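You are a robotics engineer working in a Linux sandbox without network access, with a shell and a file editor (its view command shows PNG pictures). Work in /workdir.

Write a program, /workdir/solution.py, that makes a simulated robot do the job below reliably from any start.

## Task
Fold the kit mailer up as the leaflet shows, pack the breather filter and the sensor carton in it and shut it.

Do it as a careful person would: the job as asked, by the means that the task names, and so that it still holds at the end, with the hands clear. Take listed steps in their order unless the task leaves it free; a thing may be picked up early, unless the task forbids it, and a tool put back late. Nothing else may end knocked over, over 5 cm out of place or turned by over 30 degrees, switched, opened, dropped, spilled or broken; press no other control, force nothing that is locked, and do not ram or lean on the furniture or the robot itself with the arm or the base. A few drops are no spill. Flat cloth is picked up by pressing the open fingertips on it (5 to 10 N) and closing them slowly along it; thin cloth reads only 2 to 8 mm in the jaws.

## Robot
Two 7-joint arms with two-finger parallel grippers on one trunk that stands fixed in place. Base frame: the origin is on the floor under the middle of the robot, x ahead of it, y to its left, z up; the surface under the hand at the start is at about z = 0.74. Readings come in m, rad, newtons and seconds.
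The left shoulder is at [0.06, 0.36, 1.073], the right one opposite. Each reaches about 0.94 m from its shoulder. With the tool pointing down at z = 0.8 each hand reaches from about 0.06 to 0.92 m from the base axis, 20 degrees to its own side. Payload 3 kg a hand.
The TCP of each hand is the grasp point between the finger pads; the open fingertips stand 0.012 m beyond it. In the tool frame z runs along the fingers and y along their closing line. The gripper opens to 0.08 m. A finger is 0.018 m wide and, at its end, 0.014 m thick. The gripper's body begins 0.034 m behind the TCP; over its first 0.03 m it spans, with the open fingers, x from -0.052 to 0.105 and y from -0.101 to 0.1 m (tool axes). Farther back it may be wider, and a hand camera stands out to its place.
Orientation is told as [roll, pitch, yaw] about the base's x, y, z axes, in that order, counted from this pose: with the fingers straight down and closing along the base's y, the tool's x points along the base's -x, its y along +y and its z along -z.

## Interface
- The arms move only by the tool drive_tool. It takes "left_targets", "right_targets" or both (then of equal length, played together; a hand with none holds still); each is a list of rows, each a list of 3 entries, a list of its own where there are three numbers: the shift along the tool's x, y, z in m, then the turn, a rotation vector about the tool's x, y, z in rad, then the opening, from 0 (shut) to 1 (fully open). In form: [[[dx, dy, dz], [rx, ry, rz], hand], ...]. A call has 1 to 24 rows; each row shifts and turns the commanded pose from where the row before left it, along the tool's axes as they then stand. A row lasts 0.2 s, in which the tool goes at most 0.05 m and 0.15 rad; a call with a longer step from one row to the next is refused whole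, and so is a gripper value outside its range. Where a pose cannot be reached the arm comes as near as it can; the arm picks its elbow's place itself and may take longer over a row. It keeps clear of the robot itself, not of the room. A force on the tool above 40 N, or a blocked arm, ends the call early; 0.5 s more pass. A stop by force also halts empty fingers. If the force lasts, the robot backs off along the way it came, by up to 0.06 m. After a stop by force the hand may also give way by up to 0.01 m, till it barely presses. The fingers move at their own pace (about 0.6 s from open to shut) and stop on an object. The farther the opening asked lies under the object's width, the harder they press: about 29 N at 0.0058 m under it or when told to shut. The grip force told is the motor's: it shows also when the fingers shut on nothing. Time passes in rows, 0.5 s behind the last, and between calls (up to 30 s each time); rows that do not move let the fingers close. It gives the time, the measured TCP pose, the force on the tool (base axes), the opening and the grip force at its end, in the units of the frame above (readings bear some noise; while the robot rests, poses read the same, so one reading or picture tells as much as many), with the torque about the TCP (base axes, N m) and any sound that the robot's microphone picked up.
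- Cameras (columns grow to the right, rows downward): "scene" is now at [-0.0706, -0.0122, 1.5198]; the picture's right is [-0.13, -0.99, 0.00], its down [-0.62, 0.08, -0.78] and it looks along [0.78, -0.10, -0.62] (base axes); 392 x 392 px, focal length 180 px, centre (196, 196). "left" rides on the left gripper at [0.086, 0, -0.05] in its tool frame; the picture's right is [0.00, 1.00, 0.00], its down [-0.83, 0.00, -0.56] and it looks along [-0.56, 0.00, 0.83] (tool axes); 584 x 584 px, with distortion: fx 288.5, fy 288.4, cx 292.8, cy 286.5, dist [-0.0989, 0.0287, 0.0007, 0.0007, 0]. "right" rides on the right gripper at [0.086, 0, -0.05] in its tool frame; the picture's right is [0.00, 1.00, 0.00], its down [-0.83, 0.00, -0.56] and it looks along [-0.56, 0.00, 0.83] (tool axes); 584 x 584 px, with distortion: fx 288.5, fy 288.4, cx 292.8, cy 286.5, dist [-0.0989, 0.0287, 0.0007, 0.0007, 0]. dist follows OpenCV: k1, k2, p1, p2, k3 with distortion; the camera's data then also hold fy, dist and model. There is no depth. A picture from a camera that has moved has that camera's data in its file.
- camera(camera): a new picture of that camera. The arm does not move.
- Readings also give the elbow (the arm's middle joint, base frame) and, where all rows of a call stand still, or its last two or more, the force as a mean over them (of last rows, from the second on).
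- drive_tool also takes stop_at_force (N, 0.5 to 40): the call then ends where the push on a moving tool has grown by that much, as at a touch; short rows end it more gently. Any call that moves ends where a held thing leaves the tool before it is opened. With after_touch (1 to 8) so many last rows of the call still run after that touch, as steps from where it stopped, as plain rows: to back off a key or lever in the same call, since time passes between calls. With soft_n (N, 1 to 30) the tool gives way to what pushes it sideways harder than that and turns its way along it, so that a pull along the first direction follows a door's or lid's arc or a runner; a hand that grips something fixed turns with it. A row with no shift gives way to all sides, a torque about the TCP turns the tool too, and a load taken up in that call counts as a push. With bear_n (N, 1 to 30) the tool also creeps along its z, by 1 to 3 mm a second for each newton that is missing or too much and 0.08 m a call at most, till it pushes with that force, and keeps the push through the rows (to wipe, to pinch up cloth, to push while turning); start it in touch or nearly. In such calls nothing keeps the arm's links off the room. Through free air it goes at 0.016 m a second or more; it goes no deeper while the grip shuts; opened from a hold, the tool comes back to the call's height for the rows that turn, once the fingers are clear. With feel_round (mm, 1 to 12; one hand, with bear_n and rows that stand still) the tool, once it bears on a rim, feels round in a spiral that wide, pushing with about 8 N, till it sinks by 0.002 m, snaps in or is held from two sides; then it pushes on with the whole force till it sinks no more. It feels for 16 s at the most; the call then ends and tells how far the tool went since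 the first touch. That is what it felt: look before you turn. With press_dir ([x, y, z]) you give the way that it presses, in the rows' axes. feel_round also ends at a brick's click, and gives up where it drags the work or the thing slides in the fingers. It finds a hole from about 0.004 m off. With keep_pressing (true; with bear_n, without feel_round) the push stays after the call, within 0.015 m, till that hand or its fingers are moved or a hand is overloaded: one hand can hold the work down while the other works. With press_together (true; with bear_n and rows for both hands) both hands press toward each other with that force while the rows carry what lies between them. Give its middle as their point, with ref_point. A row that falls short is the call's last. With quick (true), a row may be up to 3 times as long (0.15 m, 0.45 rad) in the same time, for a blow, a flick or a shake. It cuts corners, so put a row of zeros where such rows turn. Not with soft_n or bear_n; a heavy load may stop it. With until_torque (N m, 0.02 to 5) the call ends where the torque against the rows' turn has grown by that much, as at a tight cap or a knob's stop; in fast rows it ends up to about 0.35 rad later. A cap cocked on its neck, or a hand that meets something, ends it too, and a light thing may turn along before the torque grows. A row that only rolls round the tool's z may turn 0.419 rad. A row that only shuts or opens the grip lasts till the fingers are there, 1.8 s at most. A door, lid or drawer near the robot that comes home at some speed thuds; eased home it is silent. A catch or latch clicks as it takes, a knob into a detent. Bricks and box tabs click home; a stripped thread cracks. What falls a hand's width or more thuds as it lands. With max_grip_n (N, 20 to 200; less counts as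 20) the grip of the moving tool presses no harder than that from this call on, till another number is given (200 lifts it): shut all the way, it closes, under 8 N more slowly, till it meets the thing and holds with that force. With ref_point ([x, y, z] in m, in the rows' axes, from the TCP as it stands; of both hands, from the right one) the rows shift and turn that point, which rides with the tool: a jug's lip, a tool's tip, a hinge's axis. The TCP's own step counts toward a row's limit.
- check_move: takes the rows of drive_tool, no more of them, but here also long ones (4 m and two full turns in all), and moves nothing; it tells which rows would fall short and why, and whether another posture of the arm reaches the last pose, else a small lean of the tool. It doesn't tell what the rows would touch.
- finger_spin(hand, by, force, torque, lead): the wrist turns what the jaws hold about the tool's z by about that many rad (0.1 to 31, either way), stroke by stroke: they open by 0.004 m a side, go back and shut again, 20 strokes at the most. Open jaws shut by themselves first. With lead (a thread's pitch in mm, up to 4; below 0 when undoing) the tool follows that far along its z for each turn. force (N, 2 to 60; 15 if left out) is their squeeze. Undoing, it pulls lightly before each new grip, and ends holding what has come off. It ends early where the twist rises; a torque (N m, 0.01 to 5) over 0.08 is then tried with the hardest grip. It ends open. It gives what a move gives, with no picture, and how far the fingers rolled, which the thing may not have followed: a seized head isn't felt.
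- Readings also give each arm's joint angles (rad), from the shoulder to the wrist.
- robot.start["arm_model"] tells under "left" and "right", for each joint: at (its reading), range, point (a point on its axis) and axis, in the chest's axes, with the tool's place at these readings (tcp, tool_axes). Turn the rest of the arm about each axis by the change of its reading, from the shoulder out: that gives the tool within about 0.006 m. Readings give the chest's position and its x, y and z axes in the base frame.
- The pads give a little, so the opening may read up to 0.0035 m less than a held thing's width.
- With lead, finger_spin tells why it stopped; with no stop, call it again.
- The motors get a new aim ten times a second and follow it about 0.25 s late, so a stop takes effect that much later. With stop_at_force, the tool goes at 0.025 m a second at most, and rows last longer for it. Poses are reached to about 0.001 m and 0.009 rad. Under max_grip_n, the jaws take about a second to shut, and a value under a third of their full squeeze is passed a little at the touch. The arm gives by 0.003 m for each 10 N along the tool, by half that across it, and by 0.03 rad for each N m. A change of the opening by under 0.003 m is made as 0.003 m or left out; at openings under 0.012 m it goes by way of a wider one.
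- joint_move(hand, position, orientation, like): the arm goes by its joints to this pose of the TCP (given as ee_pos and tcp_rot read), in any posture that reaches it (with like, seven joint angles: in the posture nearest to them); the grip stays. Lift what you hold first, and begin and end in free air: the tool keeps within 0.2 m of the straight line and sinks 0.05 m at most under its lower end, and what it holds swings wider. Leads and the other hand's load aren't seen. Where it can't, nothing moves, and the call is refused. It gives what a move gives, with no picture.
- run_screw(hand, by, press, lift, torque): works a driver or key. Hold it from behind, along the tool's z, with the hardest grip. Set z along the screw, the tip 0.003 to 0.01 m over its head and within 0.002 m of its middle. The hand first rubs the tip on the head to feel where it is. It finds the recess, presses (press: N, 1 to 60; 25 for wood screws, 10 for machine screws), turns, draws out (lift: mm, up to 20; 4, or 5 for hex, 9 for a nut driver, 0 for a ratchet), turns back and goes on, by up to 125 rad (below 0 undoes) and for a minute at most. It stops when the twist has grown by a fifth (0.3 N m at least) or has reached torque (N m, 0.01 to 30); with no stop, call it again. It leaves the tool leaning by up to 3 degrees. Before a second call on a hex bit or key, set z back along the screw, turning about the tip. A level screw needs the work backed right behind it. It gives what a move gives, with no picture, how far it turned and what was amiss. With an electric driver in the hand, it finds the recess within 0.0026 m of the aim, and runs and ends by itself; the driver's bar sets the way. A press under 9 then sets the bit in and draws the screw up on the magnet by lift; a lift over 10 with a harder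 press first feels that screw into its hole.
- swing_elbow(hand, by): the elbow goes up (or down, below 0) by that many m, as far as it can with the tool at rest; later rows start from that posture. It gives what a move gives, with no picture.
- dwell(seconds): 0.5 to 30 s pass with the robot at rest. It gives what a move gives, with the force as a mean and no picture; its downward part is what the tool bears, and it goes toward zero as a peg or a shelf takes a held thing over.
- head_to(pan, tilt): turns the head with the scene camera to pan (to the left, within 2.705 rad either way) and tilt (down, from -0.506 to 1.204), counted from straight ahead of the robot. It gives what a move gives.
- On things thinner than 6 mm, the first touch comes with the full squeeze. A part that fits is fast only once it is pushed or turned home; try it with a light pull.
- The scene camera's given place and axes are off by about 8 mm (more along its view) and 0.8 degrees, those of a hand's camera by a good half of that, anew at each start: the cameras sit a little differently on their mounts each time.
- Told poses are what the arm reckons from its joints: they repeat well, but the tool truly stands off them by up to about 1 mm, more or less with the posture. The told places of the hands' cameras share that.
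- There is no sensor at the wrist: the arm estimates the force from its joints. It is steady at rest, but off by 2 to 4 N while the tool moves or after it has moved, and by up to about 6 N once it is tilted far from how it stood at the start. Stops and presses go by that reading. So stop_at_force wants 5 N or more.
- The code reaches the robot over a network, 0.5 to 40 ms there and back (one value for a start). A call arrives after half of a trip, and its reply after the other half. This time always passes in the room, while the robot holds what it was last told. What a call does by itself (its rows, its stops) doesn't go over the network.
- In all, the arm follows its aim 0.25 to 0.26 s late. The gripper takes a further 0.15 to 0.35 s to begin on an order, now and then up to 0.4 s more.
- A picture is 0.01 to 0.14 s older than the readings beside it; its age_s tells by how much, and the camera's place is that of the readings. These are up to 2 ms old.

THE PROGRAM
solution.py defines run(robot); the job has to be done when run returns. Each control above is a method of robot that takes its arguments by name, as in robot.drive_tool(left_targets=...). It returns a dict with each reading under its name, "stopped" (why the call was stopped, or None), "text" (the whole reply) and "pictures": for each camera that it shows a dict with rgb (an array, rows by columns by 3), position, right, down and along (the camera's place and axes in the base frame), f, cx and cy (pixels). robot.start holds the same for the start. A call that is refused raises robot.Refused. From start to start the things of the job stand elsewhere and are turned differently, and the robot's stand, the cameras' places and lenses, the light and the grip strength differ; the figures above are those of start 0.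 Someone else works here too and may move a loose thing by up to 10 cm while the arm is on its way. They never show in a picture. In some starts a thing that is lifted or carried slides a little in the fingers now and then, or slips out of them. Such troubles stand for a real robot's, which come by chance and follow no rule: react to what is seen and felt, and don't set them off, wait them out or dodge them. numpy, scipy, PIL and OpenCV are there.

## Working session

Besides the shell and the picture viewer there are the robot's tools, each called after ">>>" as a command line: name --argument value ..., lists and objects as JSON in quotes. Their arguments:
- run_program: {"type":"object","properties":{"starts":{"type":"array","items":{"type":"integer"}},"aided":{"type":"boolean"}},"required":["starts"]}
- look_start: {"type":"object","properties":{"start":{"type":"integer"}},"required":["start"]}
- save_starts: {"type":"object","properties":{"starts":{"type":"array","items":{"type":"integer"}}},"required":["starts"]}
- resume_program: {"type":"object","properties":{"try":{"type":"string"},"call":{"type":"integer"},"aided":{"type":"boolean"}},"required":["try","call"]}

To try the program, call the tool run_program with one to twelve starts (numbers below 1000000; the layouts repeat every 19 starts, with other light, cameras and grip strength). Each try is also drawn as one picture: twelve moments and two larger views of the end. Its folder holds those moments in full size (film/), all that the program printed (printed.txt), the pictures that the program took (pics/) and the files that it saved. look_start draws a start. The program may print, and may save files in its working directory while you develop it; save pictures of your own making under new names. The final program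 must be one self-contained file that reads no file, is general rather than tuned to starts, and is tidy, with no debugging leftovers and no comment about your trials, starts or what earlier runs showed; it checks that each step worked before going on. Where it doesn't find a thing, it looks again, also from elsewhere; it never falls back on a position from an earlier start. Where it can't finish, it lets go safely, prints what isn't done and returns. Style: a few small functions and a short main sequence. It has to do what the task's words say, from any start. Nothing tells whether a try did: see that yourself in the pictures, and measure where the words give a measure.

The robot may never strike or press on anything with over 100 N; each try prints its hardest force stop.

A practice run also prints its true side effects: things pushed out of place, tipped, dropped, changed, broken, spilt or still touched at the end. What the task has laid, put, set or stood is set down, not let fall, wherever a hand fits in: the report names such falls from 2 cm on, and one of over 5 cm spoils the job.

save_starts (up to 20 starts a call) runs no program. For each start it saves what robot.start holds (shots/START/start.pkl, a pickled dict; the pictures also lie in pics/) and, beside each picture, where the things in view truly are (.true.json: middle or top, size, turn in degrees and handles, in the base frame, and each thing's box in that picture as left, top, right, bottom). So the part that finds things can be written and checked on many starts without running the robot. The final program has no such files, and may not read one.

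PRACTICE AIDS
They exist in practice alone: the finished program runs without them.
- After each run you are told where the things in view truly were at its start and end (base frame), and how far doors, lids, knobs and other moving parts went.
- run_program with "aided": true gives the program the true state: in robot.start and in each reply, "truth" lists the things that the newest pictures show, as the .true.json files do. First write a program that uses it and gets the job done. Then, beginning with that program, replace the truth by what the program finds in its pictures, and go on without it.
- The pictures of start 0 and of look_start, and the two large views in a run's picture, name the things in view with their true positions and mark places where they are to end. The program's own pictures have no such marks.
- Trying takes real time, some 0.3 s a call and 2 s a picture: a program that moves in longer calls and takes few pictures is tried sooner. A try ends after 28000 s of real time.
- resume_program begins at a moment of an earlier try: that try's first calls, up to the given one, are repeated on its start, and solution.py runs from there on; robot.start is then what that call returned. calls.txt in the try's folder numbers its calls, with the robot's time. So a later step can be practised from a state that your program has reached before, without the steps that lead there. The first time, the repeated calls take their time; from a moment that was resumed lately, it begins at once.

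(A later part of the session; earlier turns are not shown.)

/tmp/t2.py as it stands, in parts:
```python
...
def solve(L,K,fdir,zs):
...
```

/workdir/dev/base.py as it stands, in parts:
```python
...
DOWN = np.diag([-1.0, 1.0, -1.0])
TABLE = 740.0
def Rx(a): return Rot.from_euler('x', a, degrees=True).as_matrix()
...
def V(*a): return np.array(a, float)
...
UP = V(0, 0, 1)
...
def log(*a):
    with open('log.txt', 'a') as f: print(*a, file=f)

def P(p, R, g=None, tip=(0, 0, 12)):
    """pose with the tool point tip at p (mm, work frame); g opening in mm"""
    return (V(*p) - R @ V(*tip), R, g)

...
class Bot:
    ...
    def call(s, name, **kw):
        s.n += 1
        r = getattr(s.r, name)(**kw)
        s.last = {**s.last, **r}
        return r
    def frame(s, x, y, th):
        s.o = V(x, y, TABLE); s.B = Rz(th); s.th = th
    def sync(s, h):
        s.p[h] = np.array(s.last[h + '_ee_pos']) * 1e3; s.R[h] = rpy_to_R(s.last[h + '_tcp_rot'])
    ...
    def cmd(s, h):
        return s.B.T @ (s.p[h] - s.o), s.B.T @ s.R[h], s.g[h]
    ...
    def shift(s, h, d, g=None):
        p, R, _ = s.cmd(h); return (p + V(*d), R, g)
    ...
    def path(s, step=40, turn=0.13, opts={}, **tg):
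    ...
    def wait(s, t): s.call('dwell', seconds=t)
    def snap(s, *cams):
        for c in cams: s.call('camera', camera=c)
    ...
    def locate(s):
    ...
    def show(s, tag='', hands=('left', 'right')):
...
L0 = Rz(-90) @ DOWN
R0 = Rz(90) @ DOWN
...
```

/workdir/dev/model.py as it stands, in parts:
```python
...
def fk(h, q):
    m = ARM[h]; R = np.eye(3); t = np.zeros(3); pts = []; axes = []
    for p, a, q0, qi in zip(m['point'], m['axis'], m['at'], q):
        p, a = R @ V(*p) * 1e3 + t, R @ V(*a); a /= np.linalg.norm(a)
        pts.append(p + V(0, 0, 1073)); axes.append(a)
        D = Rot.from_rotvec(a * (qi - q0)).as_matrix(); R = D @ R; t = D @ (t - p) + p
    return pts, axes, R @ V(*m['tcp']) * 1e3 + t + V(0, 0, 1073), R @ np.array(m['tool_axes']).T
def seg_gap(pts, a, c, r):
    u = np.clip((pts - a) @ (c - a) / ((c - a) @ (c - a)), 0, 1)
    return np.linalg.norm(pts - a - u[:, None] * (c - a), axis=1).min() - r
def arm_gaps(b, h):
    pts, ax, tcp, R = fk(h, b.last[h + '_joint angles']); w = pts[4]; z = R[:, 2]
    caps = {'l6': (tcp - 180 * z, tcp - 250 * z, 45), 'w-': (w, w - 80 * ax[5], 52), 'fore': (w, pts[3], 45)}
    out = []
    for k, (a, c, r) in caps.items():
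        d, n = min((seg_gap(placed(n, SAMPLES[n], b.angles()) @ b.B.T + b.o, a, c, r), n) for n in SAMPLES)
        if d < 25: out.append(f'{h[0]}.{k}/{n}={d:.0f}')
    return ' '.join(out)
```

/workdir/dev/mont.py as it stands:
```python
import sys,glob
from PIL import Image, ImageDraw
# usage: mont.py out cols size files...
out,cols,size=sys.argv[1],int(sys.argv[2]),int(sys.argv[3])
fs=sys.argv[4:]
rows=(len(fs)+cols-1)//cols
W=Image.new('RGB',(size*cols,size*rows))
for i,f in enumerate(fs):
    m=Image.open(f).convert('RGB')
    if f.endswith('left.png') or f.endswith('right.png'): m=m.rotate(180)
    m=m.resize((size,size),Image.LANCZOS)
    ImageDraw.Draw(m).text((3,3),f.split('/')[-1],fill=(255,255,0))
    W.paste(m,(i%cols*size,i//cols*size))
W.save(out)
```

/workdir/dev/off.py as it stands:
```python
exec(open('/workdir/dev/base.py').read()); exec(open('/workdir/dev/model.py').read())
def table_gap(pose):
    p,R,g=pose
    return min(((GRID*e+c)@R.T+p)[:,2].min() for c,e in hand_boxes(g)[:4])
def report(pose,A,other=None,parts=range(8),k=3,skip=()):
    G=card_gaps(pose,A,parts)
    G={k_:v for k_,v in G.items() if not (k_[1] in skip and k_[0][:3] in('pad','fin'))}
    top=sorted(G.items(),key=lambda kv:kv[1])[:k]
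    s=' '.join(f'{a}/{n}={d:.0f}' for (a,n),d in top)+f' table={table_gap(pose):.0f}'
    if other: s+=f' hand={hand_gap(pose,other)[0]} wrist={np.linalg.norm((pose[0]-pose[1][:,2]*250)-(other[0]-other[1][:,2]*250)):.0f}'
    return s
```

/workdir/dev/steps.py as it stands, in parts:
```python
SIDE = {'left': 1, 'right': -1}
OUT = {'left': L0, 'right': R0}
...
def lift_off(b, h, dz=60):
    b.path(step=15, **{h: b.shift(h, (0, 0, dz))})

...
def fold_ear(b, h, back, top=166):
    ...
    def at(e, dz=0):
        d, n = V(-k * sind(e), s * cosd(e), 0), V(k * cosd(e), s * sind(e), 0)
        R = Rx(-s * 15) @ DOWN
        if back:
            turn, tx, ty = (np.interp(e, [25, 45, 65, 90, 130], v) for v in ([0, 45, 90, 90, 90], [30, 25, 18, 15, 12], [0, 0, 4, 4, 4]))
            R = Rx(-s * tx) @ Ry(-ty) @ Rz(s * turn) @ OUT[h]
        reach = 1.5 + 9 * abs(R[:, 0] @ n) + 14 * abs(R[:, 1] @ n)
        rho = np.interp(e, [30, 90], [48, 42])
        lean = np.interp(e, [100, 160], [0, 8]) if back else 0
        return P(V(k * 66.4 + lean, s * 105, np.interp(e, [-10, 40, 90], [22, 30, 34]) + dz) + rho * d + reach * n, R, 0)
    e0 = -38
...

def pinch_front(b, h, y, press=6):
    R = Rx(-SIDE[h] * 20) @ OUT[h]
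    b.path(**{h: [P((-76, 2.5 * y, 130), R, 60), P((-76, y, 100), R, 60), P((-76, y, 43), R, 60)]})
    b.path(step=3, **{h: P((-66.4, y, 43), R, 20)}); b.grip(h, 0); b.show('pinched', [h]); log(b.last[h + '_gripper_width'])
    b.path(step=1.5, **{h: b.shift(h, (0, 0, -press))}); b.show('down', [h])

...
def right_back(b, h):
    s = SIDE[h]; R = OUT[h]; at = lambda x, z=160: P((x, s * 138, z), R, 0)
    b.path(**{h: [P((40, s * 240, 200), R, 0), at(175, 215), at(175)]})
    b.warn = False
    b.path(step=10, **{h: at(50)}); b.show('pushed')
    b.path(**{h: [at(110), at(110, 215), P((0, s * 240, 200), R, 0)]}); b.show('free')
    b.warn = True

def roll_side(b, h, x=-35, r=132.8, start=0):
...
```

```bash
cd /workdir; ./lg
```

```text
runs/046_start0
3/80s front out fw=72 lfe=-17 rfe=-17 | [1. 0. 2.] 0 t0 | l [-72.   59.5 103.9] F[ 0. -1. -1.] 
7/89s in fw=73 | [-1. -0.  2.] 0 t0 | l [328.  -46.6   1.9] F[ 9.  2. -0.] 
9/92s up bw=9 fw=75 lid=11 tf=3 | [-2. -0.  2.] 0 t0 | l [315.  -47.   77.5] F[ 8.  3. -1.] 
10/93s up bw=14 lid=27 tf=6 | [-2. -0.  3.] 0 t1 | l [278.3 -48.4 142.4] F[3. 1. 1.] 
   ! left hand out of reach, approached as far as the arm can: row 3 (row 3: the arm is stretched; short by 0.007 m and 0.0 rad)
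12/96s free fw=76 lid=7 rfe=-16 | [-2. -0.  3.] 0 t0 | l [351.5 -48.8 143.9] F[ 1. -0. -1.] 
15/104s up bw=15 lid=26 tf=3 | [-4. -0.  2.] 2 t0 | l [273.  -49.  129.6] F[ 2.  1. -1.] 
16/107s up bw=34 lid=35 | [-4. -0.  2.] 2 t0 | l [191.4 -49.5 202.9] F[ 2.  0. -1.] 
17/110s up bw=56 lid=39 | [-4. -0.  2.] 2 t0 | l [ 89.3 -49.9 231.6] F[ 2. -1. -0.] 
18/113s 120 bw=93 lfe=-16 lid=36 | [-4. -0.  2.] 2 t0 | l [-48.4 -50.5 201.9] F[ 1. -1. -1.] 
19/115s slid bw=124 lid=24 | [-4. -0.  1.] 2 t0 | l [ 29.3 -50.6  55.8] F[-3. -2.  5.] 
20/117s over bw=141 lbe=-6 lid=19 rbe=-6 | [-4. -0.  1.] 2 t0 | l [ 27.9 -50.5  34.3] F[ 7.  0. 19.] 
22/120s over bw=147 lbe=-24 lid=16 rbe=-24 | [-4. -0.  1.] 2 t0 | l [ 24.3 -50.8  29.5] F[ 4. -1. 16.] 
24/122s over bw=150 lbe=-35 lid=11 rbe=-35 | [-4. -0.  1.] 2 t0 | l [ 22.5 -50.9  26.8] F[ 4. -0. 20.] 
26/125s over bw=154 lbe=-49 lid=5 rbe=-49 | [-4. -0.  1.] 2 t0 | l [ 21.2 -50.7  24.5] F[ 2.  2. 25.] 
27/127s over lbe=-51 rbe=-50 | [-4. -0.  1.] 2 t0 | l [ 21.3 -50.7  24.5] F[ 1.  2. 25.] 
29/133s free bw=95 fw=74 lbe=-25 lid=16 rbe=-24 rfe=-16 | [-4. -0.  2.] 2 t0 | l [162.7 -49.4 286.7] F[ 0.  0. -1.] 
located [444.7  54. ] 0.3
   near l.body/llw -12@1 l.body/lid -15@1 l.body/tf -11@1
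   near l.body/lid -6@0 l.body/llw -7@0
   near l.body/lid -6@0 l.body/llw -7@0
36/149s pinched bw=91 fw=90 | [-6.  1.  2.] 1 t0 | l [-72.8  74.   42.7] F[1. 1. 2.] 
0.0029
   near l.body/lid -1@0 l.body/llw -2@0
37/150s down  | [-6.  1.  2.] 1 t0 | l [-72.3  74.1  42.7] F[-3.  1. 24.] 
39/155s ear26 rfe=26 | [-5.  2.  2.] 1 t0 | r [ -60.2 -154.8   27.8] F[-2.  1.  0.] 
40/157s ear90 rfe=87 | [-4.  2.  2.] 2 t0 | r [ -25.5 -120.1   34. ] F[-0. -3. -0.] 
41/159s ear rfe=162 | [-4.  2.  2.] 1 t0 | r [-43.4 -67.9  34.5] F[ 1. -1.  1.] r.l6/tf=19
43/165s ear free bw=91 fw=90 lfe=-16 rbe=-24 rfe=90 | [-5.  1.  2.] 1 t0 | r [ -31.6 -136.6   82.9] F[-0. -0.  1.] 
46/172s ear26 rbe=19 | [-5.  1.  2.] 1 t1 | r [  60.8 -156.2   27.8] F[ 0. -0. -0.] 
47/176s ear90 bw=87 fw=90 rbe=77 rlw=20 | [4. 9. 4.] 6 t1 | r [  24.5 -122.5   34.7] F[ 1. -9.  0.] r.l6/rlw=21
48/179s ear bw=54 fw=91 lid=11 rbe=139 rlw=116 | [5. 9. 4.] 6 t2 | r [ 49.8 -68.3  34.5] F[-2. -2.  0.] 
50/184s ear free fw=90 lfe=-16 lid=13 rbe=76 rfe=90 rlw=59 | [-4.  3.  2.] 1 t0 | r [  29.9 -136.7   83.1] F[-1.  1. -0.] 
located [439.3  55. ] 0.8
   near r.body/rlw 1@0
   near r.body/rlw 1@0
59/198s pinched bw=76 | [-0.  0.  2.] 0 t0 | r [-67.3 -75.1  44.2] F[-2.  0.  0.] 
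0.0029
   near r.body/rlw 0@0
60/199s down  | [-0.  0.  2.] 0 t0 | r [-66.9 -75.1  44.2] F[-4. -1. 18.] 
63/207s ear26 lbe=-19 lfe=19 | [-0.  0.  2.] 0 t0 | l [-65.3 153.6  27.1] F[-1.  0. -1.] 
64/209s ear90 lfe=89 | [ 1. -1.  2.] -1 t0 | l [-30.1 119.4  33.2] F[-0.  1. -1.] 
   ! left hand out of reach, approached as far as the arm can: row 5 (row 5: the arm would meet the other arm; short by 0.006 m and 0.0 rad)
65/211s OFF left 36 lfe=123 | [ 1. -0.  2.] -1 t0 | l [-26.5  99.4  33.1] F[ 1.  0. -2.] 
```

```bash
cd /workdir; python3 - <<'EOF'
s=open('dev/model.py').read()
s=s.replace("""    out = []
    for k, (a, c, r)""","""    q = b.last[h + '_joint angles']; u = (w - pts[0]) / np.linalg.norm(w - pts[0]); e = pts[3] - pts[0]; side = np.cross(UP, u); side /= np.linalg.norm(side)
    out = [f'sw{np.degrees(np.arctan2(e @ side * SIDE[h], e @ np.cross(u, side))):.0f} q{q[4]:.1f},{q[5]:.1f},{q[6]:.1f}']
    for k, (a, c, r)""")
open('dev/model.py','w').write(s)
EOF
cat > dev/e14.py <<'EOF'
def main(b):
    b.frame(439.3, 55, 0.8)
    b.moved = ['left', 'right']
    b.wait(0.5); b.show('x')
    for h in b.moved: log(b.last[h + '_joint angles']); log([(b.B.T @ (p - b.o)).round().tolist() for p in fk(h, b.last[h + '_joint angles'])[0][3:5]])
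    b.snap('scene')
    for h in b.moved: b.call('swing_elbow', hand=h, by=-0.06); b.show('swung')
    b.snap('scene')
EOF
./mk e14; tail -5 runs/046_start0/calls.txt
```

```text
115 209.0 s drive_tool
116 211.0 s drive_tool
117 211.0 s camera
118 211.0 s camera
119 211.0 s camera
```

>>> resume_program --try "046_start0" --call 116 --aided true

```text
start 0: the program ran to its end; ended at 215 s after 5 calls; force stops 0; side effects: sk box front is still touched; sk box left front ear is still touched; picture: runs/047_start0/film.png
truly, at the start (base frame, m): kit mailer middle [0.53, 0.05, 0.741], turned -93.0 degrees; breather filter middle [0.686, 0.25, 0.76], turned 163.0 degrees; kit mailer inside top [0.534, 0.05, 0.743], turned -93.0 degrees; sensor carton middle [0.662, -0.178, 0.754], turned 0.0 degrees; kit mailer right back ear middle [0.62, -0.089, 0.741], turned to 0.0 degrees (shut 90.0, open 0.0); kit mailer right inner wall middle [0.519, -0.159, 0.741], turned to 0.0 degrees (shut 90.0, open 0.0); kit mailer right wall top middle [0.521, -0.124, 0.741], turned to 0.0 degrees (shut 90.0, open 0.0); kit mailer right lid wing middle [0.72, -0.08, 0.741], turned to 0.0 degrees (shut 90.0, open 0.0); kit mailer right outer wall middle [0.523, -0.09, 0.741], turned to 0.0 degrees (shut 90.0, open 0.0); kit mailer left front ear middle [0.44, 0.19, 0.741], turned to -0.0 degrees (shut 90.0, open 0.0); kit mailer left outer wall middle [0.537, 0.19, 0.741], turned to 0.0 degrees (shut 90.0, open 0.0); kit mailer left wall top middle [0.538, 0.225, 0.741], turned to 0.0 degrees (shut 90.0, open 0.0); kit mailer left inner wall middle [0.54, 0.259, 0.741], turned to 0.0 degrees (shut 90.0, open 0.0); kit mailer back wall middle [0.628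, 0.045, 0.741], turned to -0.0 degrees (shut 90.0, open 0.0); kit mailer right front ear middle [0.426, -0.08, 0.741], turned to -0.0 degrees (shut 90.0, open 0.0); kit mailer lid middle [0.724, 0.041, 0.741], turned to -0.0 degrees (shut 90.0, open 0.0)
truly, at the end (base frame, m): kit mailer middle [0.439, 0.056, 0.742], turned -89.0 degrees; breather filter middle [0.686, 0.25, 0.76], turned 163.0 degrees; kit mailer inside top [0.443, 0.056, 0.743], turned -89.0 degrees; kit mailer left front ear middle [0.396, 0.144, 0.772], turned to 122.0 degrees (shut 90.0, open 0.0); kit mailer right front ear middle [0.404, -0.05, 0.772], turned to 89.5 degrees (shut 90.0, open 0.0); kit mailer left outer wall middle [0.436, 0.196, 0.742], turned to 0.5 degrees (shut 90.0, open 0.0); kit mailer front wall middle [0.372, 0.055, 0.773], turned to 90.1 degrees (shut 90.0, open 0.0); kit mailer left wall top middle [0.436, 0.231, 0.742], turned to 0.1 degrees (shut 90.0, open 0.0); kit mailer right outer wall middle [0.441, -0.084, 0.742], turned to 0.2 degrees (shut 90.0, open 0.0); kit mailer left back ear middle [0.52, 0.19, 0.769], turned to -19.3 degrees (shut 90.0, open 0.0); kit mailer left inner wall middle [0.435, 0.265, 0.742], turned to -0.0 degrees (shut 90.0, open 0.0); kit mailer right back ear middle [0.486, -0.055, 0.778], turned to 76.3 degrees (shut 90.0, open 0.0); kit mailer right wall top middle [0.442, -0.119, 0.742], turned to -0.1 degrees (shut 90.0, open 0.0); kit mailer left lid wing middle [0.518, 0.178, 0.869], turned to -0.0 degrees (shut 90.0, open 0.0); kit mailer back wall middle [0.513, 0.057, 0.772], turned to 76.3 degrees (shut 90.0, open 0.0); kit mailer right lid wing middle [0.502, -0.052, 0.869], turned to 58.6 degrees (shut 90.0, open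 0.0)
truly, parts that move: kit mailer right back ear turns from 90 (shut) to 0 (open) degrees: 0 at the start, -49.9 to 138.6 on the way, 76.3 at the end; kit mailer right inner wall turns from 90 (shut) to 0 (open) degrees: 0 at the start, 0 to 1.2 on the way, 0.2 at the end; kit mailer right wall top turns from 90 (shut) to 0 (open) degrees: 0 at the start, -0.3 to 0.7 on the way, -0.1 at the end; kit mailer right lid wing turns from 90 (shut) to 0 (open) degrees: 0 at the start, 0 to 115.9 on the way, 58.6 at the end; kit mailer right outer wall turns from 90 (shut) to 0 (open) degrees: 0 at the start, -1.8 to 0.6 on the way, 0.2 at the end; kit mailer left front ear turns from 90 (shut) to 0 (open) degrees: -0 at the start, -17.2 to 122.9 on the way, 122 at the end; kit mailer left outer wall turns from 90 (shut) to 0 (open) degrees: 0 at the start, 0 to 1 on the way, 0.5 at the end; kit mailer left wall top turns from 90 (shut) to 0 (open) degrees: 0 at the start, 0 to 0.1 on the way, 0.1 at the end
```

```bash
cd /workdir; ./lg 1 400; D=$(ls -d runs/* | tail -1); python3 dev/mont.py /tmp/m.png 2 600 $D/pics/*scene.png
```

```text
runs/047_start0
1/212s x bw=76 fw=90 lbe=-19 lfe=122 rbe=76 rfe=90 | [ 1. -0.  2.] 0 t0 | l [-26.8  99.6  33.3] F[-0.  1. -1.] sw-30 q1.6,0.7,-0.7 | r [-66.7 -74.5  43.6] F[-2.  0. 16.] sw1 q1.4,0.2,-2.0
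[-1.449, -0.597, 2.103, 2.585, 1.593, 0.684, -0.703]
[[-333.0, 90.0, 571.0], [-94.0, 102.0, 259.0]]
[0.859, 0.346, 0.045, 2.482, 1.395, 0.209, -2.046]
[[-265.0, -269.0, 602.0], [-145.0, -113.0, 263.0]]
3/213s swung rlw=59 | [-0.  0.  2.] 0 t0 | l [-26.8  99.6  33.3] F[ 0.  1. -2.] sw-30 q1.6,0.7,-0.7 | r [-66.7 -74.5  43.6] F[-3. -1. 16.] sw1 q1.4,0.2,-2.0
4/215s swung  | [-0.  1.  2.] 0 t0 | l [-26.8  99.7  33.2] F[ 0.  0. -1.] sw-30 q1.6,0.7,-0.7 | r [-66.9 -74.1  43.7] F[-2.  1. 17.] sw17 q0.2,-0.1,-1.2
```

View /tmp/m.png

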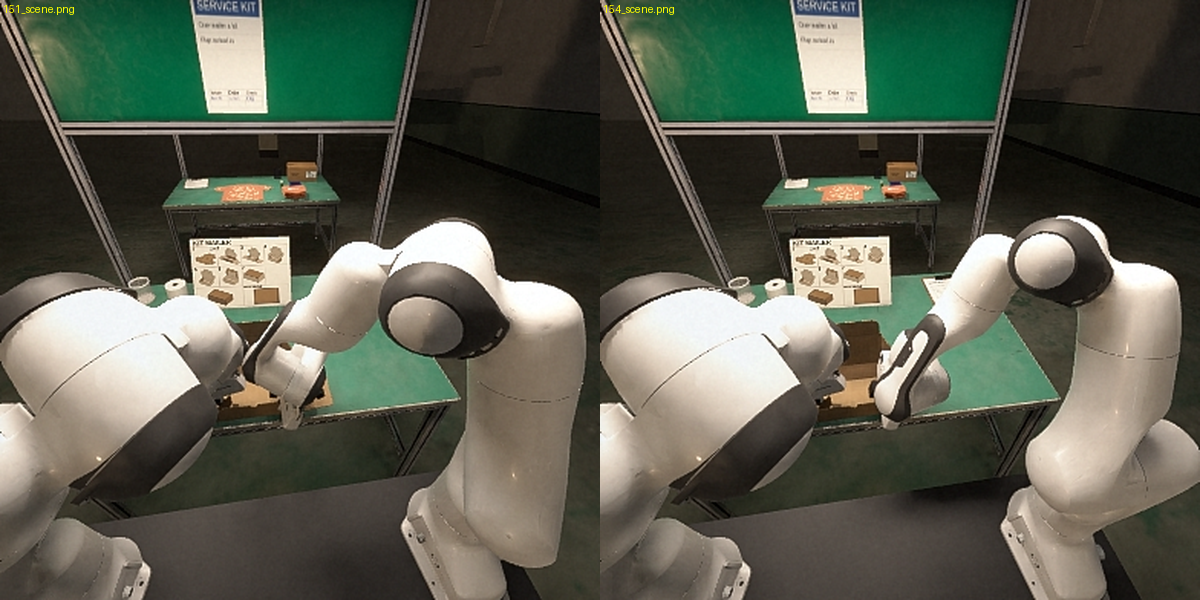

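```bash
cd /workdir; cat >> dev/model.py <<'EOF'

def swivel(h, pts):
    u = pts[4] - pts[0]; u = u / np.linalg.norm(u); e = pts[3] - pts[0]
    side = np.cross(UP, u); side /= np.linalg.norm(side)
    return np.arctan2(e @ side * (1 if h == 'left' else -1), e @ np.cross(u, side))
def ik(h, p, R, sw, q=None, n=60):
    """joint angles for a tool pose in the base frame; the elbow swung outward by sw degrees (None: least motion)"""
    s = 1 if h == 'left' else -1
    q = V(0.1 * s, 0.5, -0.4 * s, 2.1, 0.3 * s, 0.9, 0) if q is None else np.array(q, float)
    for _ in range(n):
        pts, ax, tcp, T = fk(h, q)
        e = np.r_[(p - tcp) / 300, Rot.from_matrix(R @ T.T).as_rotvec()]
        J = np.array([np.r_[np.cross(a, tcp - c) / 300, a] for c, a in zip(pts, ax)]).T
        if sw is not None:
            s0 = swivel(h, pts)
            J = np.vstack([J, [(swivel(h, fk(h, q + 1e-4 * d)[0]) - s0) / 1e-4 for d in np.eye(7)]]); e = np.r_[e, np.radians(sw) - s0]
        if np.abs(e).max() < 1e-3: break
        dq = J.T @ np.linalg.solve(J @ J.T + 1e-3 * np.eye(len(e)), e)
        q = q + dq / max(1, np.abs(dq).max() / 0.4)
    return q, np.abs(e).max()
def capsules(h, q):
    pts, ax, tcp, R = fk(h, q); w = pts[4]; z = R[:, 2]; y = R[:, 1]
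    return {'hand': (tcp - 73 * z - 65 * y, tcp - 73 * z + 65 * y, 40), 'l6': (tcp - 130 * z, tcp - 250 * z, 45), 'w': (w, w - 80 * ax[5], 52), 'fore': (w - 60 * ax[5], pts[3], 50), 'elbow': (pts[3] - 60 * ax[3], pts[3] + 60 * ax[3], 65)}
def arms_gap(ql, qr):
    A, B = capsules('left', ql), capsules('right', qr)
    return min((round(seg_gap(np.linspace(a[0], a[1], 12), c[0], c[1], a[2] + c[2])), i, j) for i, a in A.items() for j, c in B.items())
EOF
cat > /tmp/t3.py <<'EOF'
exec(open('/workdir/dev/off.py').read())
print('fail cfg',arms_gap([-1.449, -0.597, 2.103, 2.585, 1.593, 0.684, -0.703],[0.859, 0.346, 0.045, 2.482, 1.395, 0.209, -2.046]))
def W(pose,x,y=0): return pose[0]+V(x,y,740),pose[1]
for x in (440,500,560):
  for sw in (0,20,35):
    out=[]
    for h,o,s in(('left','right',1),('right','left',-1)):
      for tilt in (0,20):
        qh,e=ik(o,*W(P((-66,-75*s,43),Rx(s*tilt)@(R0 if s>0 else L0)),x),sw)
        qw,e2=ik(h,*W(P((-40,68*s,34),Rx(-s*tilt*.75)@DOWN),x),sw)
        g=arms_gap(*((qw,qh) if s>0 else (qh,qw)))
        out.append(f'{h[0]} t{tilt}: hold q2,5,6={qh[[1,4,5]].round(1)} work {qw[[1,4,5]].round(1)} gap {g}'+(' ERR' if max(e,e2)>.01 else ''))
    print(x,sw); print('  '+'\n  '.join(out))
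EOF
python3 /tmp/t3.py
```

```text
fail cfg (84, 'hand', 'hand')
440 0
  l t0: hold q2,5,6=[ 0.3 -0.   0.2] work [0.3 0.  0.3] gap (-2, 'hand', 'hand')
  l t20: hold q2,5,6=[0.3 1.5 0.2] work [0.4 1.2 0.2] gap (28, 'w', 'w')
  r t0: hold q2,5,6=[0.3 0.  0.2] work [0.3 0.  0.3] gap (-1, 'hand', 'hand')
  r t20: hold q2,5,6=[0.3 1.5 0.2] work [0.4 1.2 0.2] gap (41, 'w', 'w')
440 20
  l t0: hold q2,5,6=[ 0.5 -0.9  0.4] work [ 0.5 -0.9  0.4] gap (-1, 'hand', 'hand')
  l t20: hold q2,5,6=[ 0.5 -1.1 -0. ] work [ 0.5 -0.9  0.1] gap (52, 'hand', 'hand')
  r t0: hold q2,5,6=[ 0.5 -0.9  0.4] work [ 0.5 -0.9  0.4] gap (-1, 'hand', 'hand')
  r t20: hold q2,5,6=[ 0.4  0.5 -0.1] work [ 0.5 -0.9  0.1] gap (52, 'hand', 'hand')
440 35
  l t0: hold q2,5,6=[ 0.7 -1.2  0.6] work [ 0.7 -1.2  0.6] gap (-1, 'hand', 'hand')
  l t20: hold q2,5,6=[ 0.7 -1.5  0.2] work [ 0.8 -1.3  0.3] gap (52, 'hand', 'hand')
  r t0: hold q2,5,6=[ 0.7 -1.2  0.6] work [ 0.7 -1.2  0.6] gap (-1, 'hand', 'hand')
  r t20: hold q2,5,6=[ 0.7 -1.5  0.2] work [ 0.8 -1.3  0.3] gap (52, 'hand', 'hand')
500 0
  l t0: hold q2,5,6=[0.3 0.  0.3] work [0.4 0.  0.3] gap (-1, 'hand', 'hand')
  l t20: hold q2,5,6=[0.4 1.2 0.3] work [0.4 0.9 0.3] gap (42, 'w', 'w')
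  r t0: hold q2,5,6=[0.3 0.  0.3] work [ 0.4 -0.   0.3] gap (-1, 'hand', 'hand')
  r t20: hold q2,5,6=[0.4 1.2 0.3] work [0.4 0.9 0.3] gap (52, 'hand', 'hand')
500 20
  l t0: hold q2,5,6=[ 0.5 -0.8  0.5] work [ 0.6 -0.8  0.5] gap (-1, 'hand', 'hand')
  l t20: hold q2,5,6=[ 0.5 -0.3  0. ] work [ 0.6 -0.6  0.2] gap (52, 'hand', 'hand')
  r t0: hold q2,5,6=[ 0.5 -0.8  0.5] work [ 0.6 -0.8  0.5] gap (-1, 'hand', 'hand')
  r t20: hold q2,5,6=[ 0.5 -0.3  0. ] work [ 0.6 -0.6  0.2] gap (52, 'hand', 'hand')
500 35
  l t0: hold q2,5,6=[ 0.7 -1.1  0.7] work [ 0.8 -1.1  0.7] gap (-1, 'hand', 'hand')
  l t20: hold q2,5,6=[ 0.8 -1.2  0.3] work [ 0.8 -1.1  0.4] gap (52, 'hand', 'hand')
  r t0: hold q2,5,6=[ 0.7 -1.1  0.7] work [ 0.8 -1.1  0.7] gap (-1, 'hand', 'hand')
  r t20: hold q2,5,6=[ 0.8 -1.2  0.3] work [ 0.8 -1.1  0.4] gap (52, 'hand', 'hand')
560 0
  l t0: hold q2,5,6=[0.4 0.  0.4] work [0.5 0.  0.4] gap (-1, 'hand', 'hand')
  l t20: hold q2,5,6=[0.4 1.  0.3] work [0.5 0.7 0.3] gap (52, 'hand', 'hand')
  r t0: hold q2,5,6=[0.4 0.  0.4] work [0.5 0.  0.4] gap (-1, 'hand', 'hand')
  r t20: hold q2,5,6=[0.4 1.  0.3] work [0.5 0.7 0.3] gap (52, 'hand', 'hand')
560 20
  l t0: hold q2,5,6=[ 0.6 -0.7  0.5] work [ 0.6 -0.7  0.5] gap (-1, 'hand', 'hand')
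  l t20: hold q2,5,6=[ 0.6 -0.1  0.1] work [ 0.6 -0.4  0.2] gap (52, 'hand', 'hand')
  r t0: hold q2,5,6=[ 0.6 -0.7  0.5] work [ 0.6 -0.7  0.5] gap (-1, 'hand', 'hand')
  r t20: hold q2,5,6=[ 0.6 -0.1  0.1] work [ 0.6 -0.4  0.2] gap (52, 'hand', 'hand')
560 35
  l t0: hold q2,5,6=[ 0.8 -1.1  0.7] work [ 0.8 -1.   0.7] gap (-1, 'hand', 'hand')
  l t20: hold q2,5,6=[ 0.8 -1.   0.3] work [ 0.8 -1.   0.4] gap (52, 'hand', 'hand')
  r t0: hold q2,5,6=[ 0.8 -1.1  0.7] work [ 0.8 -1.   0.7] gap (-1, 'hand', 'hand')
  r t20: hold q2,5,6=[ 0.8 -1.   0.3] work [ 0.8 -1.   0.4] gap (52, 'hand', 'hand')
```

```bash
cd /workdir; cat >> dev/steps.py <<'EOF'

def home(b, h, R=DOWN, sw=60):
    p = V(450, SIDE[h] * 400, TABLE + 230)
    b.path(**{h: (b.B.T @ (p - b.o), b.B.T @ R, None)})
    q, e = ik(h, p, R, sw)
    r = b.call('joint_move', hand=h, position=(p / 1e3).tolist(), orientation=Rot.from_matrix(R @ DOWN.T).as_euler('xyz').tolist(), like=q.tolist())
    b.show('home', [h])

def lid_back(b, h, y=0):
    at = lambda x, z=232: P((x, y, z), DOWN, 0)
    b.warn = False
    b.path(**{h: [at(100, 290), at(-50, 290), at(-50)]})
    b.path(step=10, **{h: at(80)}); b.show('lid pushed')
    b.path(**{h: [at(30), at(30, 290)]}); b.show('free')
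    b.warn = True
EOF
cat > dev/e16.py <<'EOF'
def main(b):
    b.frame(444.7, 54, 0.3); b.p['right'][2] -= 8
    lid_back(b, 'left')
    home(b, 'left')
    lift_off(b, 'right', 110); b.sync('right'); b.path(right=P((-60, -280, 200), R0, 0)); home(b, 'right', R0); b.snap('scene'); b.locate()
    pinch_front(b, 'right', -75)
    fold_ear(b, 'left', False)
    b.path(left=P((-30, 270, 130), Rx(-30) @ L0, 0))
    fold_ear(b, 'left', True)
    b.path(left=P((-35, 250, 130), DOWN, 0)); b.snap('scene')
    roll_side(b, 'left')
EOF
./mk e16; sed -n 79,82p runs/046_start0/calls.txt
```

```text
79 129.2 s drive_tool
80 133.4 s drive_tool
81 138.4 s drive_tool
82 140.5 s drive_tool
```

>>> resume_program --try "046_start0" --call 80 --aided true

```text
start 0: the program ran to its end; ended at 167 s after 18 calls; force stops 0; side effects: sk box front is still touched; picture: runs/048_start0/film.png
truly, at the start (base frame, m): kit mailer middle [0.53, 0.05, 0.741], turned -93.0 degrees; breather filter middle [0.686, 0.25, 0.76], turned 163.0 degrees; kit mailer inside top [0.534, 0.05, 0.743], turned -93.0 degrees; sensor carton middle [0.662, -0.178, 0.754], turned 0.0 degrees; kit mailer right back ear middle [0.62, -0.089, 0.741], turned to 0.0 degrees (shut 90.0, open 0.0); kit mailer right inner wall middle [0.519, -0.159, 0.741], turned to 0.0 degrees (shut 90.0, open 0.0); kit mailer right wall top middle [0.521, -0.124, 0.741], turned to 0.0 degrees (shut 90.0, open 0.0); kit mailer right lid wing middle [0.72, -0.08, 0.741], turned to 0.0 degrees (shut 90.0, open 0.0); kit mailer right outer wall middle [0.523, -0.09, 0.741], turned to 0.0 degrees (shut 90.0, open 0.0); kit mailer left front ear middle [0.44, 0.19, 0.741], turned to -0.0 degrees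 (shut 90.0, open 0.0); kit mailer left outer wall middle [0.537, 0.19, 0.741], turned to 0.0 degrees (shut 90.0, open 0.0); kit mailer left wall top middle [0.538, 0.225, 0.741], turned to 0.0 degrees (shut 90.0, open 0.0); kit mailer left inner wall middle [0.54, 0.259, 0.741], turned to 0.0 degrees (shut 90.0, open 0.0); kit mailer back wall middle [0.628, 0.045, 0.741], turned to -0.0 degrees (shut 90.0, open 0.0); kit mailer right front ear middle [0.426, -0.08, 0.741], turned to -0.0 degrees (shut 90.0, open 0.0); kit mailer lid middle [0.724, 0.041, 0.741], turned to -0.0 degrees (shut 90.0, open 0.0)
truly, at the end (base frame, m): kit mailer middle [0.445, 0.052, 0.742], turned -90.0 degrees; breather filter middle [0.686, 0.25, 0.76], turned 163.0 degrees; kit mailer inside top [0.449, 0.052, 0.743], turned -90.0 degrees; sensor carton middle [0.662, -0.178, 0.754], turned 0.0 degrees; kit mailer right front ear middle [0.37, -0.082, 0.772], turned to -16.5 degrees (shut 90.0, open 0.0); kit mailer front wall middle [0.378, 0.052, 0.773], turned to 89.8 degrees (shut 90.0, open 0.0); kit mailer right outer wall middle [0.445, -0.088, 0.742], turned to 0.0 degrees (shut 90.0, open 0.0); kit mailer left front ear middle [0.37, 0.186, 0.772], turned to -15.5 degrees (shut 90.0, open 0.0); kit mailer right wall top middle [0.445, -0.123, 0.742], turned to 0.1 degrees (shut 90.0, open 0.0); kit mailer left inner wall middle [0.444, 0.261, 0.742], turned to -0.0 degrees (shut 90.0, open 0.0); kit mailer left wall top middle [0.444, 0.227, 0.742], turned to 0.1 degrees (shut 90.0, open 0.0); kit mailer right inner wall middle [0.445, -0.157, 0.742], turned to 0.2 degrees (shut 90.0, open 0.0); kit mailer back wall middle [0.517, 0.052, 0.773], turned to 79.8 degrees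 (shut 90.0, open 0.0); kit mailer right back ear middle [0.529, -0.08, 0.769], turned to -24.2 degrees (shut 90.0, open 0.0); kit mailer left outer wall middle [0.444, 0.192, 0.742], turned to 0.2 degrees (shut 90.0, open 0.0); kit mailer right lid wing middle [0.518, -0.068, 0.87], turned to 0.1 degrees (shut 90.0, open 0.0)
truly, parts that move: kit mailer right back ear turns from 90 (shut) to 0 (open) degrees: 0 at the start, -49.9 to 1 on the way, -24.2 at the end; kit mailer right inner wall turns from 90 (shut) to 0 (open) degrees: 0 at the start, 0 to 1.2 on the way, 0.2 at the end; kit mailer right wall top turns from 90 (shut) to 0 (open) degrees: 0 at the start, -0.3 to 0.7 on the way, 0.1 at the end; kit mailer right lid wing turns from 90 (shut) to 0 (open) degrees: 0 at the start, 0 to 0.1 on the way, 0.1 at the end; kit mailer right outer wall turns from 90 (shut) to 0 (open) degrees: 0 at the start, -1.8 to 0.6 on the way, 0 at the end; kit mailer left front ear turns from 90 (shut) to 0 (open) degrees: -0 at the start, -17.2 to -0 on the way, -15.5 at the end; kit mailer left outer wall turns from 90 (shut) to 0 (open) degrees: 0 at the start, 0 to 0.3 on the way, 0.2 at the end; kit mailer left wall top turns from 90 (shut) to 0 (open) degrees: 0 at the start, 0 to 0.1 on the way, 0.1 at the end
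```

```bash
cd /workdir; ./lg
```

```text
runs/048_start0
2/139s lid pushed bw=75 fw=74 lbe=-25 lid=12 rbe=-24 rfe=-16 | [-1.  0.  3.] 1 t0 | l [ 79.9  -0.3 232.1] F[-1. -1. -0.] sw-0 q0.0,0.9,0.6
3/140s free bw=77 fw=74 lbe=-25 lid=13 rbe=-24 rfe=-16 | [ 0. -0.  2.] 1 t0 | l [ 29.6  -0.8 290. ] F[ 0. -1. -1.] sw0 q-0.0,1.0,0.7
5/148s home  | [ 0. -0.  2.] 1 t0 | l [  7.6 345.8 218. ] F[ 1. -1. -1.] sw59 q-1.0,1.2,0.7
9/157s home lbe=-23 lfe=-16 | [ 0. -0.  2.] -0 t0 | r [   3.4 -454.3  218.3] F[ 0.  0. -1.] sw60 q-1.0,1.3,-0.9
located [444.5  53.9] 0.0
13/163s pinched bw=80 fw=90 lid=14 | [ 0. -2.  1.] 0 t0 | r [-66.7 -75.1  43.3] F[-1. -0.  2.] sw53 q-1.6,0.5,0.1
0.0029
14/164s down  | [ 0. -2.  2.] 0 t0 | r [-66.7 -75.1  43.3] F[-1. -3. 18.] sw53 q-1.6,0.5,0.1
   ! left hand out of reach, approached as far as the arm can: row 6 (row 6: the arm would meet the robot's body; short by 0.015 m and 0.017 rad)
15/167s OFF left 102  | [ 0. -2.  2.] 0 t0 | l [-101.6  192.8  104.3] F[0. 0. 0.] sw26 q-0.7,0.3,0.7
```

```bash
cd /workdir; python3 - <<'EOF'
s=open('dev/steps.py').read()
s=s.replace("([0, 45, 90, 90, 90], [30, 25, 18, 15, 12], [0, 0, 4, 4, 4])","([0, 45, 90, 90, 90], [30, 30, 20, 15, 8], [0, 12, 22, 22, 15])")
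s=s.replace("np.interp(e, [-10, 40, 90], [22, 30, 34])","np.interp(e, [-10, 40, 90, 130], [22, 30, 36, 38])")
s=s.replace("def pinch_front(b, h, y, press=6):","def pinch_front(b, h, y, press=6, to=None):")
s=s.replace("""    b.path(step=1.5, **{h: b.shift(h, (0, 0, -press))}); b.show('down', [h])""","""    if to:
        grip = b.cmd(h); b.path(step=2, **{h: b.shift(h, (0, 0, 2))}); b.frame(*to)
        b.path(step=12, turn=0.05, **{h: (grip[0] + V(0, 0, 2), grip[1], 0)}); b.show('carried'); press += 2
    b.path(step=1, **{h: b.shift(h, (0, 0, -press))}); b.show('down', [h])""")
s=s.replace("def home(b, h, R=DOWN, sw=60):\n    p = V(450,","def home(b, h, R=DOWN, sw=50):\n    p = V(520,")
s=s.replace("R = Rx(-SIDE[h] * 20) @ OUT[h]","R = Rx(-SIDE[h] * 15) @ OUT[h]")
open('dev/steps.py','w').write(s)
EOF
cat > dev/e16.py <<'EOF'
def main(b):
    b.frame(444.7, 54, 0.3); b.p['right'][2] -= 8
    home(b, 'left')
    lift_off(b, 'right', 110); b.sync('right'); b.path(right=P((-20, -280, 200), R0, 0)); home(b, 'right', R0); b.snap('scene'); b.locate()
    pinch_front(b, 'right', -75, to=(520, 15, 0))
    fold_ear(b, 'left', False)
    b.path(left=P((-30, 270, 130), Rx(-30) @ L0, 0))
    fold_ear(b, 'left', True)
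    right_back(b, 'left')
    b.path(left=P((-35, 250, 130), DOWN, 0)); b.snap('scene')
    roll_side(b, 'left')
EOF
./mk e16
```

```text
(no output)
```

>>> resume_program --try "046_start0" --call 80 --aided true

```text
start 0: the program ran to its end; ended at 214 s after 37 calls; force stops 1, the hardest at 55 N; side effects: sk box front is still touched; picture: runs/049_start0/film.png
truly, at the start (base frame, m): kit mailer middle [0.53, 0.05, 0.741], turned -93.0 degrees; breather filter middle [0.686, 0.25, 0.76], turned 163.0 degrees; kit mailer inside top [0.534, 0.05, 0.743], turned -93.0 degrees; sensor carton middle [0.662, -0.178, 0.754], turned 0.0 degrees; kit mailer right back ear middle [0.62, -0.089, 0.741], turned to 0.0 degrees (shut 90.0, open 0.0); kit mailer right inner wall middle [0.519, -0.159, 0.741], turned to 0.0 degrees (shut 90.0, open 0.0); kit mailer right wall top middle [0.521, -0.124, 0.741], turned to 0.0 degrees (shut 90.0, open 0.0); kit mailer right lid wing middle [0.72, -0.08, 0.741], turned to 0.0 degrees (shut 90.0, open 0.0); kit mailer right outer wall middle [0.523, -0.09, 0.741], turned to 0.0 degrees (shut 90.0, open 0.0); kit mailer left front ear middle [0.44, 0.19, 0.741], turned to -0.0 degrees (shut 90.0, open 0.0); kit mailer left outer wall middle [0.537, 0.19, 0.741], turned to 0.0 degrees (shut 90.0, open 0.0); kit mailer left wall top middle [0.538, 0.225, 0.741], turned to 0.0 degrees (shut 90.0, open 0.0); kit mailer left inner wall middle [0.54, 0.259, 0.741], turned to 0.0 degrees (shut 90.0, open 0.0); kit mailer back wall middle [0.628, 0.045, 0.741], turned to -0.0 degrees (shut 90.0, open 0.0); kit mailer right front ear middle [0.426, -0.08, 0.741], turned to -0.0 degrees (shut 90.0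, open 0.0); kit mailer lid middle [0.724, 0.041, 0.741], turned to -0.0 degrees (shut 90.0, open 0.0)
truly, at the end (base frame, m): kit mailer middle [0.522, 0.013, 0.742], turned -90.0 degrees; breather filter middle [0.686, 0.25, 0.76], turned 163.0 degrees; kit mailer inside top [0.526, 0.013, 0.743], turned -90.0 degrees; kit mailer right front ear middle [0.446, -0.12, 0.772], turned to -16.5 degrees (shut 90.0, open 0.0); kit mailer left inner wall middle [0.523, 0.222, 0.742], turned to -0.0 degrees (shut 90.0, open 0.0); kit mailer front wall middle [0.455, 0.014, 0.773], turned to 89.7 degrees (shut 90.0, open 0.0); kit mailer left wall top middle [0.522, 0.188, 0.742], turned to 0.1 degrees (shut 90.0, open 0.0); kit mailer right outer wall middle [0.521, -0.127, 0.742], turned to 0.2 degrees (shut 90.0, open 0.0); kit mailer left outer wall middle [0.522, 0.153, 0.742], turned to 0.1 degrees (shut 90.0, open 0.0); kit mailer right wall top middle [0.521, -0.162, 0.742], turned to -0.1 degrees (shut 90.0, open 0.0); kit mailer lid middle [0.566, 0.013, 0.866], turned to 15.7 degrees (shut 90.0, open 0.0); kit mailer back wall middle [0.587, 0.013, 0.773], turned to 91.9 degrees (shut 90.0, open 0.0); kit mailer right inner wall middle [0.52, -0.196, 0.742], turned to 0.2 degrees (shut 90.0, open 0.0); kit mailer left front ear middle [0.485, 0.117, 0.772], turned to 92.6 degrees (shut 90.0, open 0.0); kit mailer left back ear middle [0.558, 0.119, 0.771], turned to 88.5 degrees (shut 90.0, open 0.0); kit mailer tuck flap middle [0.538, 0.013, 0.955], turned to 0.6 degrees (shut 90.0, open 0.0)
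truly, parts that move: kit mailer right back ear turns from 90 (shut) to 0 (open) degrees: 0 at the start, -24.5 to 0 on the way, -23.5 at the end; kit mailer right inner wall turns from 90 (shut) to 0 (open) degrees: 0 at the start, 0 to 0.3 on the way, 0.2 at the end; kit mailer right wall top turns from 90 (shut) to 0 (open) degrees: 0 at the start, -0.1 to 0 on the way, -0.1 at the end; kit mailer right lid wing turns from 90 (shut) to 0 (open) degrees: 0 at the start, -0.1 to 0.1 on the way, -0.1 at the end; kit mailer right outer wall turns from 90 (shut) to 0 (open) degrees: 0 at the start, -0.4 to 0.2 on the way, 0.2 at the end; kit mailer left front ear turns from 90 (shut) to 0 (open) degrees: -0 at the start, -15.5 to 166.9 on the way, 92.6 at the end; kit mailer left outer wall turns from 90 (shut) to 0 (open) degrees: 0 at the start, 0 to 0.3 on the way, 0.1 at the end; kit mailer left wall top turns from 90 (shut) to 0 (open) degrees: 0 at the start, 0 to 0.1 on the way, 0.1 at the end
```

```bash
cd /workdir; ./lg
```

```text
runs/049_start0
2/141s home bw=95 fw=74 lid=16 rbe=-24 rfe=-16 | [-1.  0.  2.] 1 t0 | l [ 77.  345.2 217.5] F[ 0. -1. -0.] sw48 q-0.9,1.1,0.6
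6/149s home lbe=-25 lfe=-16 | [ 0. -0.  1.] -0 t0 | r [  72.7 -454.5  218. ] F[-1.  1. -0.] sw49 q-0.9,1.1,-1.0
located [444.5  53.9] 0.0
   near r.body/rlw -11@1 r.body/lid -15@1 r.body/tf -16@1
   near r.body/lid -3@0 r.body/rlw -3@0
   near r.body/lid -3@0 r.body/rlw -2@0
10/155s pinched bw=89 fw=90 | [ 0. -1.  1.] 0 t0 | r [-66.4 -75.4  43.3] F[-1. -1.  3.] sw35 q-1.3,0.4,0.1
0.0029
12/158s carried  | [ 0. -1.  2.] 0 t1 | r [-67.  -75.6  45. ] F[-2. -1. -0.] sw39 q-1.2,0.4,-0.2
13/160s down  | [ 1. -1.  2.] 0 t0 | r [-66.1 -75.   43.1] F[-2. -4. 17.] sw39 q-1.2,0.4,-0.2
15/166s ear26 lfe=22 | [ 1. -1.  2.] 0 t0 | l [-59.1 155.1  28.2] F[-1. -0. -1.] sw45 q-1.3,0.5,1.2
16/168s ear90 lfe=86 | [ 2. -2.  2.] -1 t0 | l [-23.6 120.6  36. ] F[-1.  0. -1.] sw47 q-1.3,0.6,1.2
17/170s ear lfe=167 | [ 2. -2.  2.] -1 t0 | l [-43.1  68.7  38.3] F[ 2.  1. -2.] sw47 q-1.3,0.6,1.3
19/175s ear free bw=88 fw=90 lbe=-25 lfe=93 rfe=-16 | [ 1. -2.  2.] 0 t0 | l [-31.1 137.   83.8] F[ 1. -0. -1.] sw47 q-1.1,0.6,1.1
22/183s ear26 bw=90 lbe=25 | [ 1. -1.  2.] 0 t0 | l [ 61.8 156.5  26.9] F[ 1.  2. -2.] sw71 q-1.3,0.7,-0.7
23/188s ear90 bw=81 lbe=86 | [ 2. -1.  2.] 0 t0 | l [ 24.7 121.6  36.2] F[ 1.  1. -0.] sw64 q-2.0,0.7,1.6
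24/190s ear bw=72 fw=91 lbe=160 lid=14 | [ 2. -1.  3.] 0 t1 | l [51.5 68.2 38.4] F[-0.  1.  1.] sw64 q-1.7,0.9,1.5
26/196s ear free fw=90 lbe=88 lfe=93 lid=14 rfe=-16 | [ 2. -1.  2.] 0 t0 | l [ 31.4 137.8  83.2] F[ 0.  1. -0.] sw62 q-1.9,0.6,1.6
28/204s pushed bw=92 lid=16 | [ 1. -1.  2.] 0 t0 | l [ 51.4 139.  159.9] F[ 1. -1. -0.] sw61 q-1.2,1.2,-0.5
29/206s free bw=92 fw=90 lfe=93 lid=16 rbe=-24 rfe=-16 | [ 1. -1.  2.] 0 t0 | l [  0.5 240.7 199.7] F[ 1. -1. -1.] sw63 q-1.1,1.3,-0.6
   ! stopped in row 5 (left hand): the force on the tool passed its limit at 55 N (the readings are from after the stop); the commanded pose is now the measured one
34/214s STOP  | [ 2. -2.  2.] 0 t0 | l [-34.3 259.5   0.3] F[-0.  0. -0.] sw48 q-1.5,0.8,1.1
```

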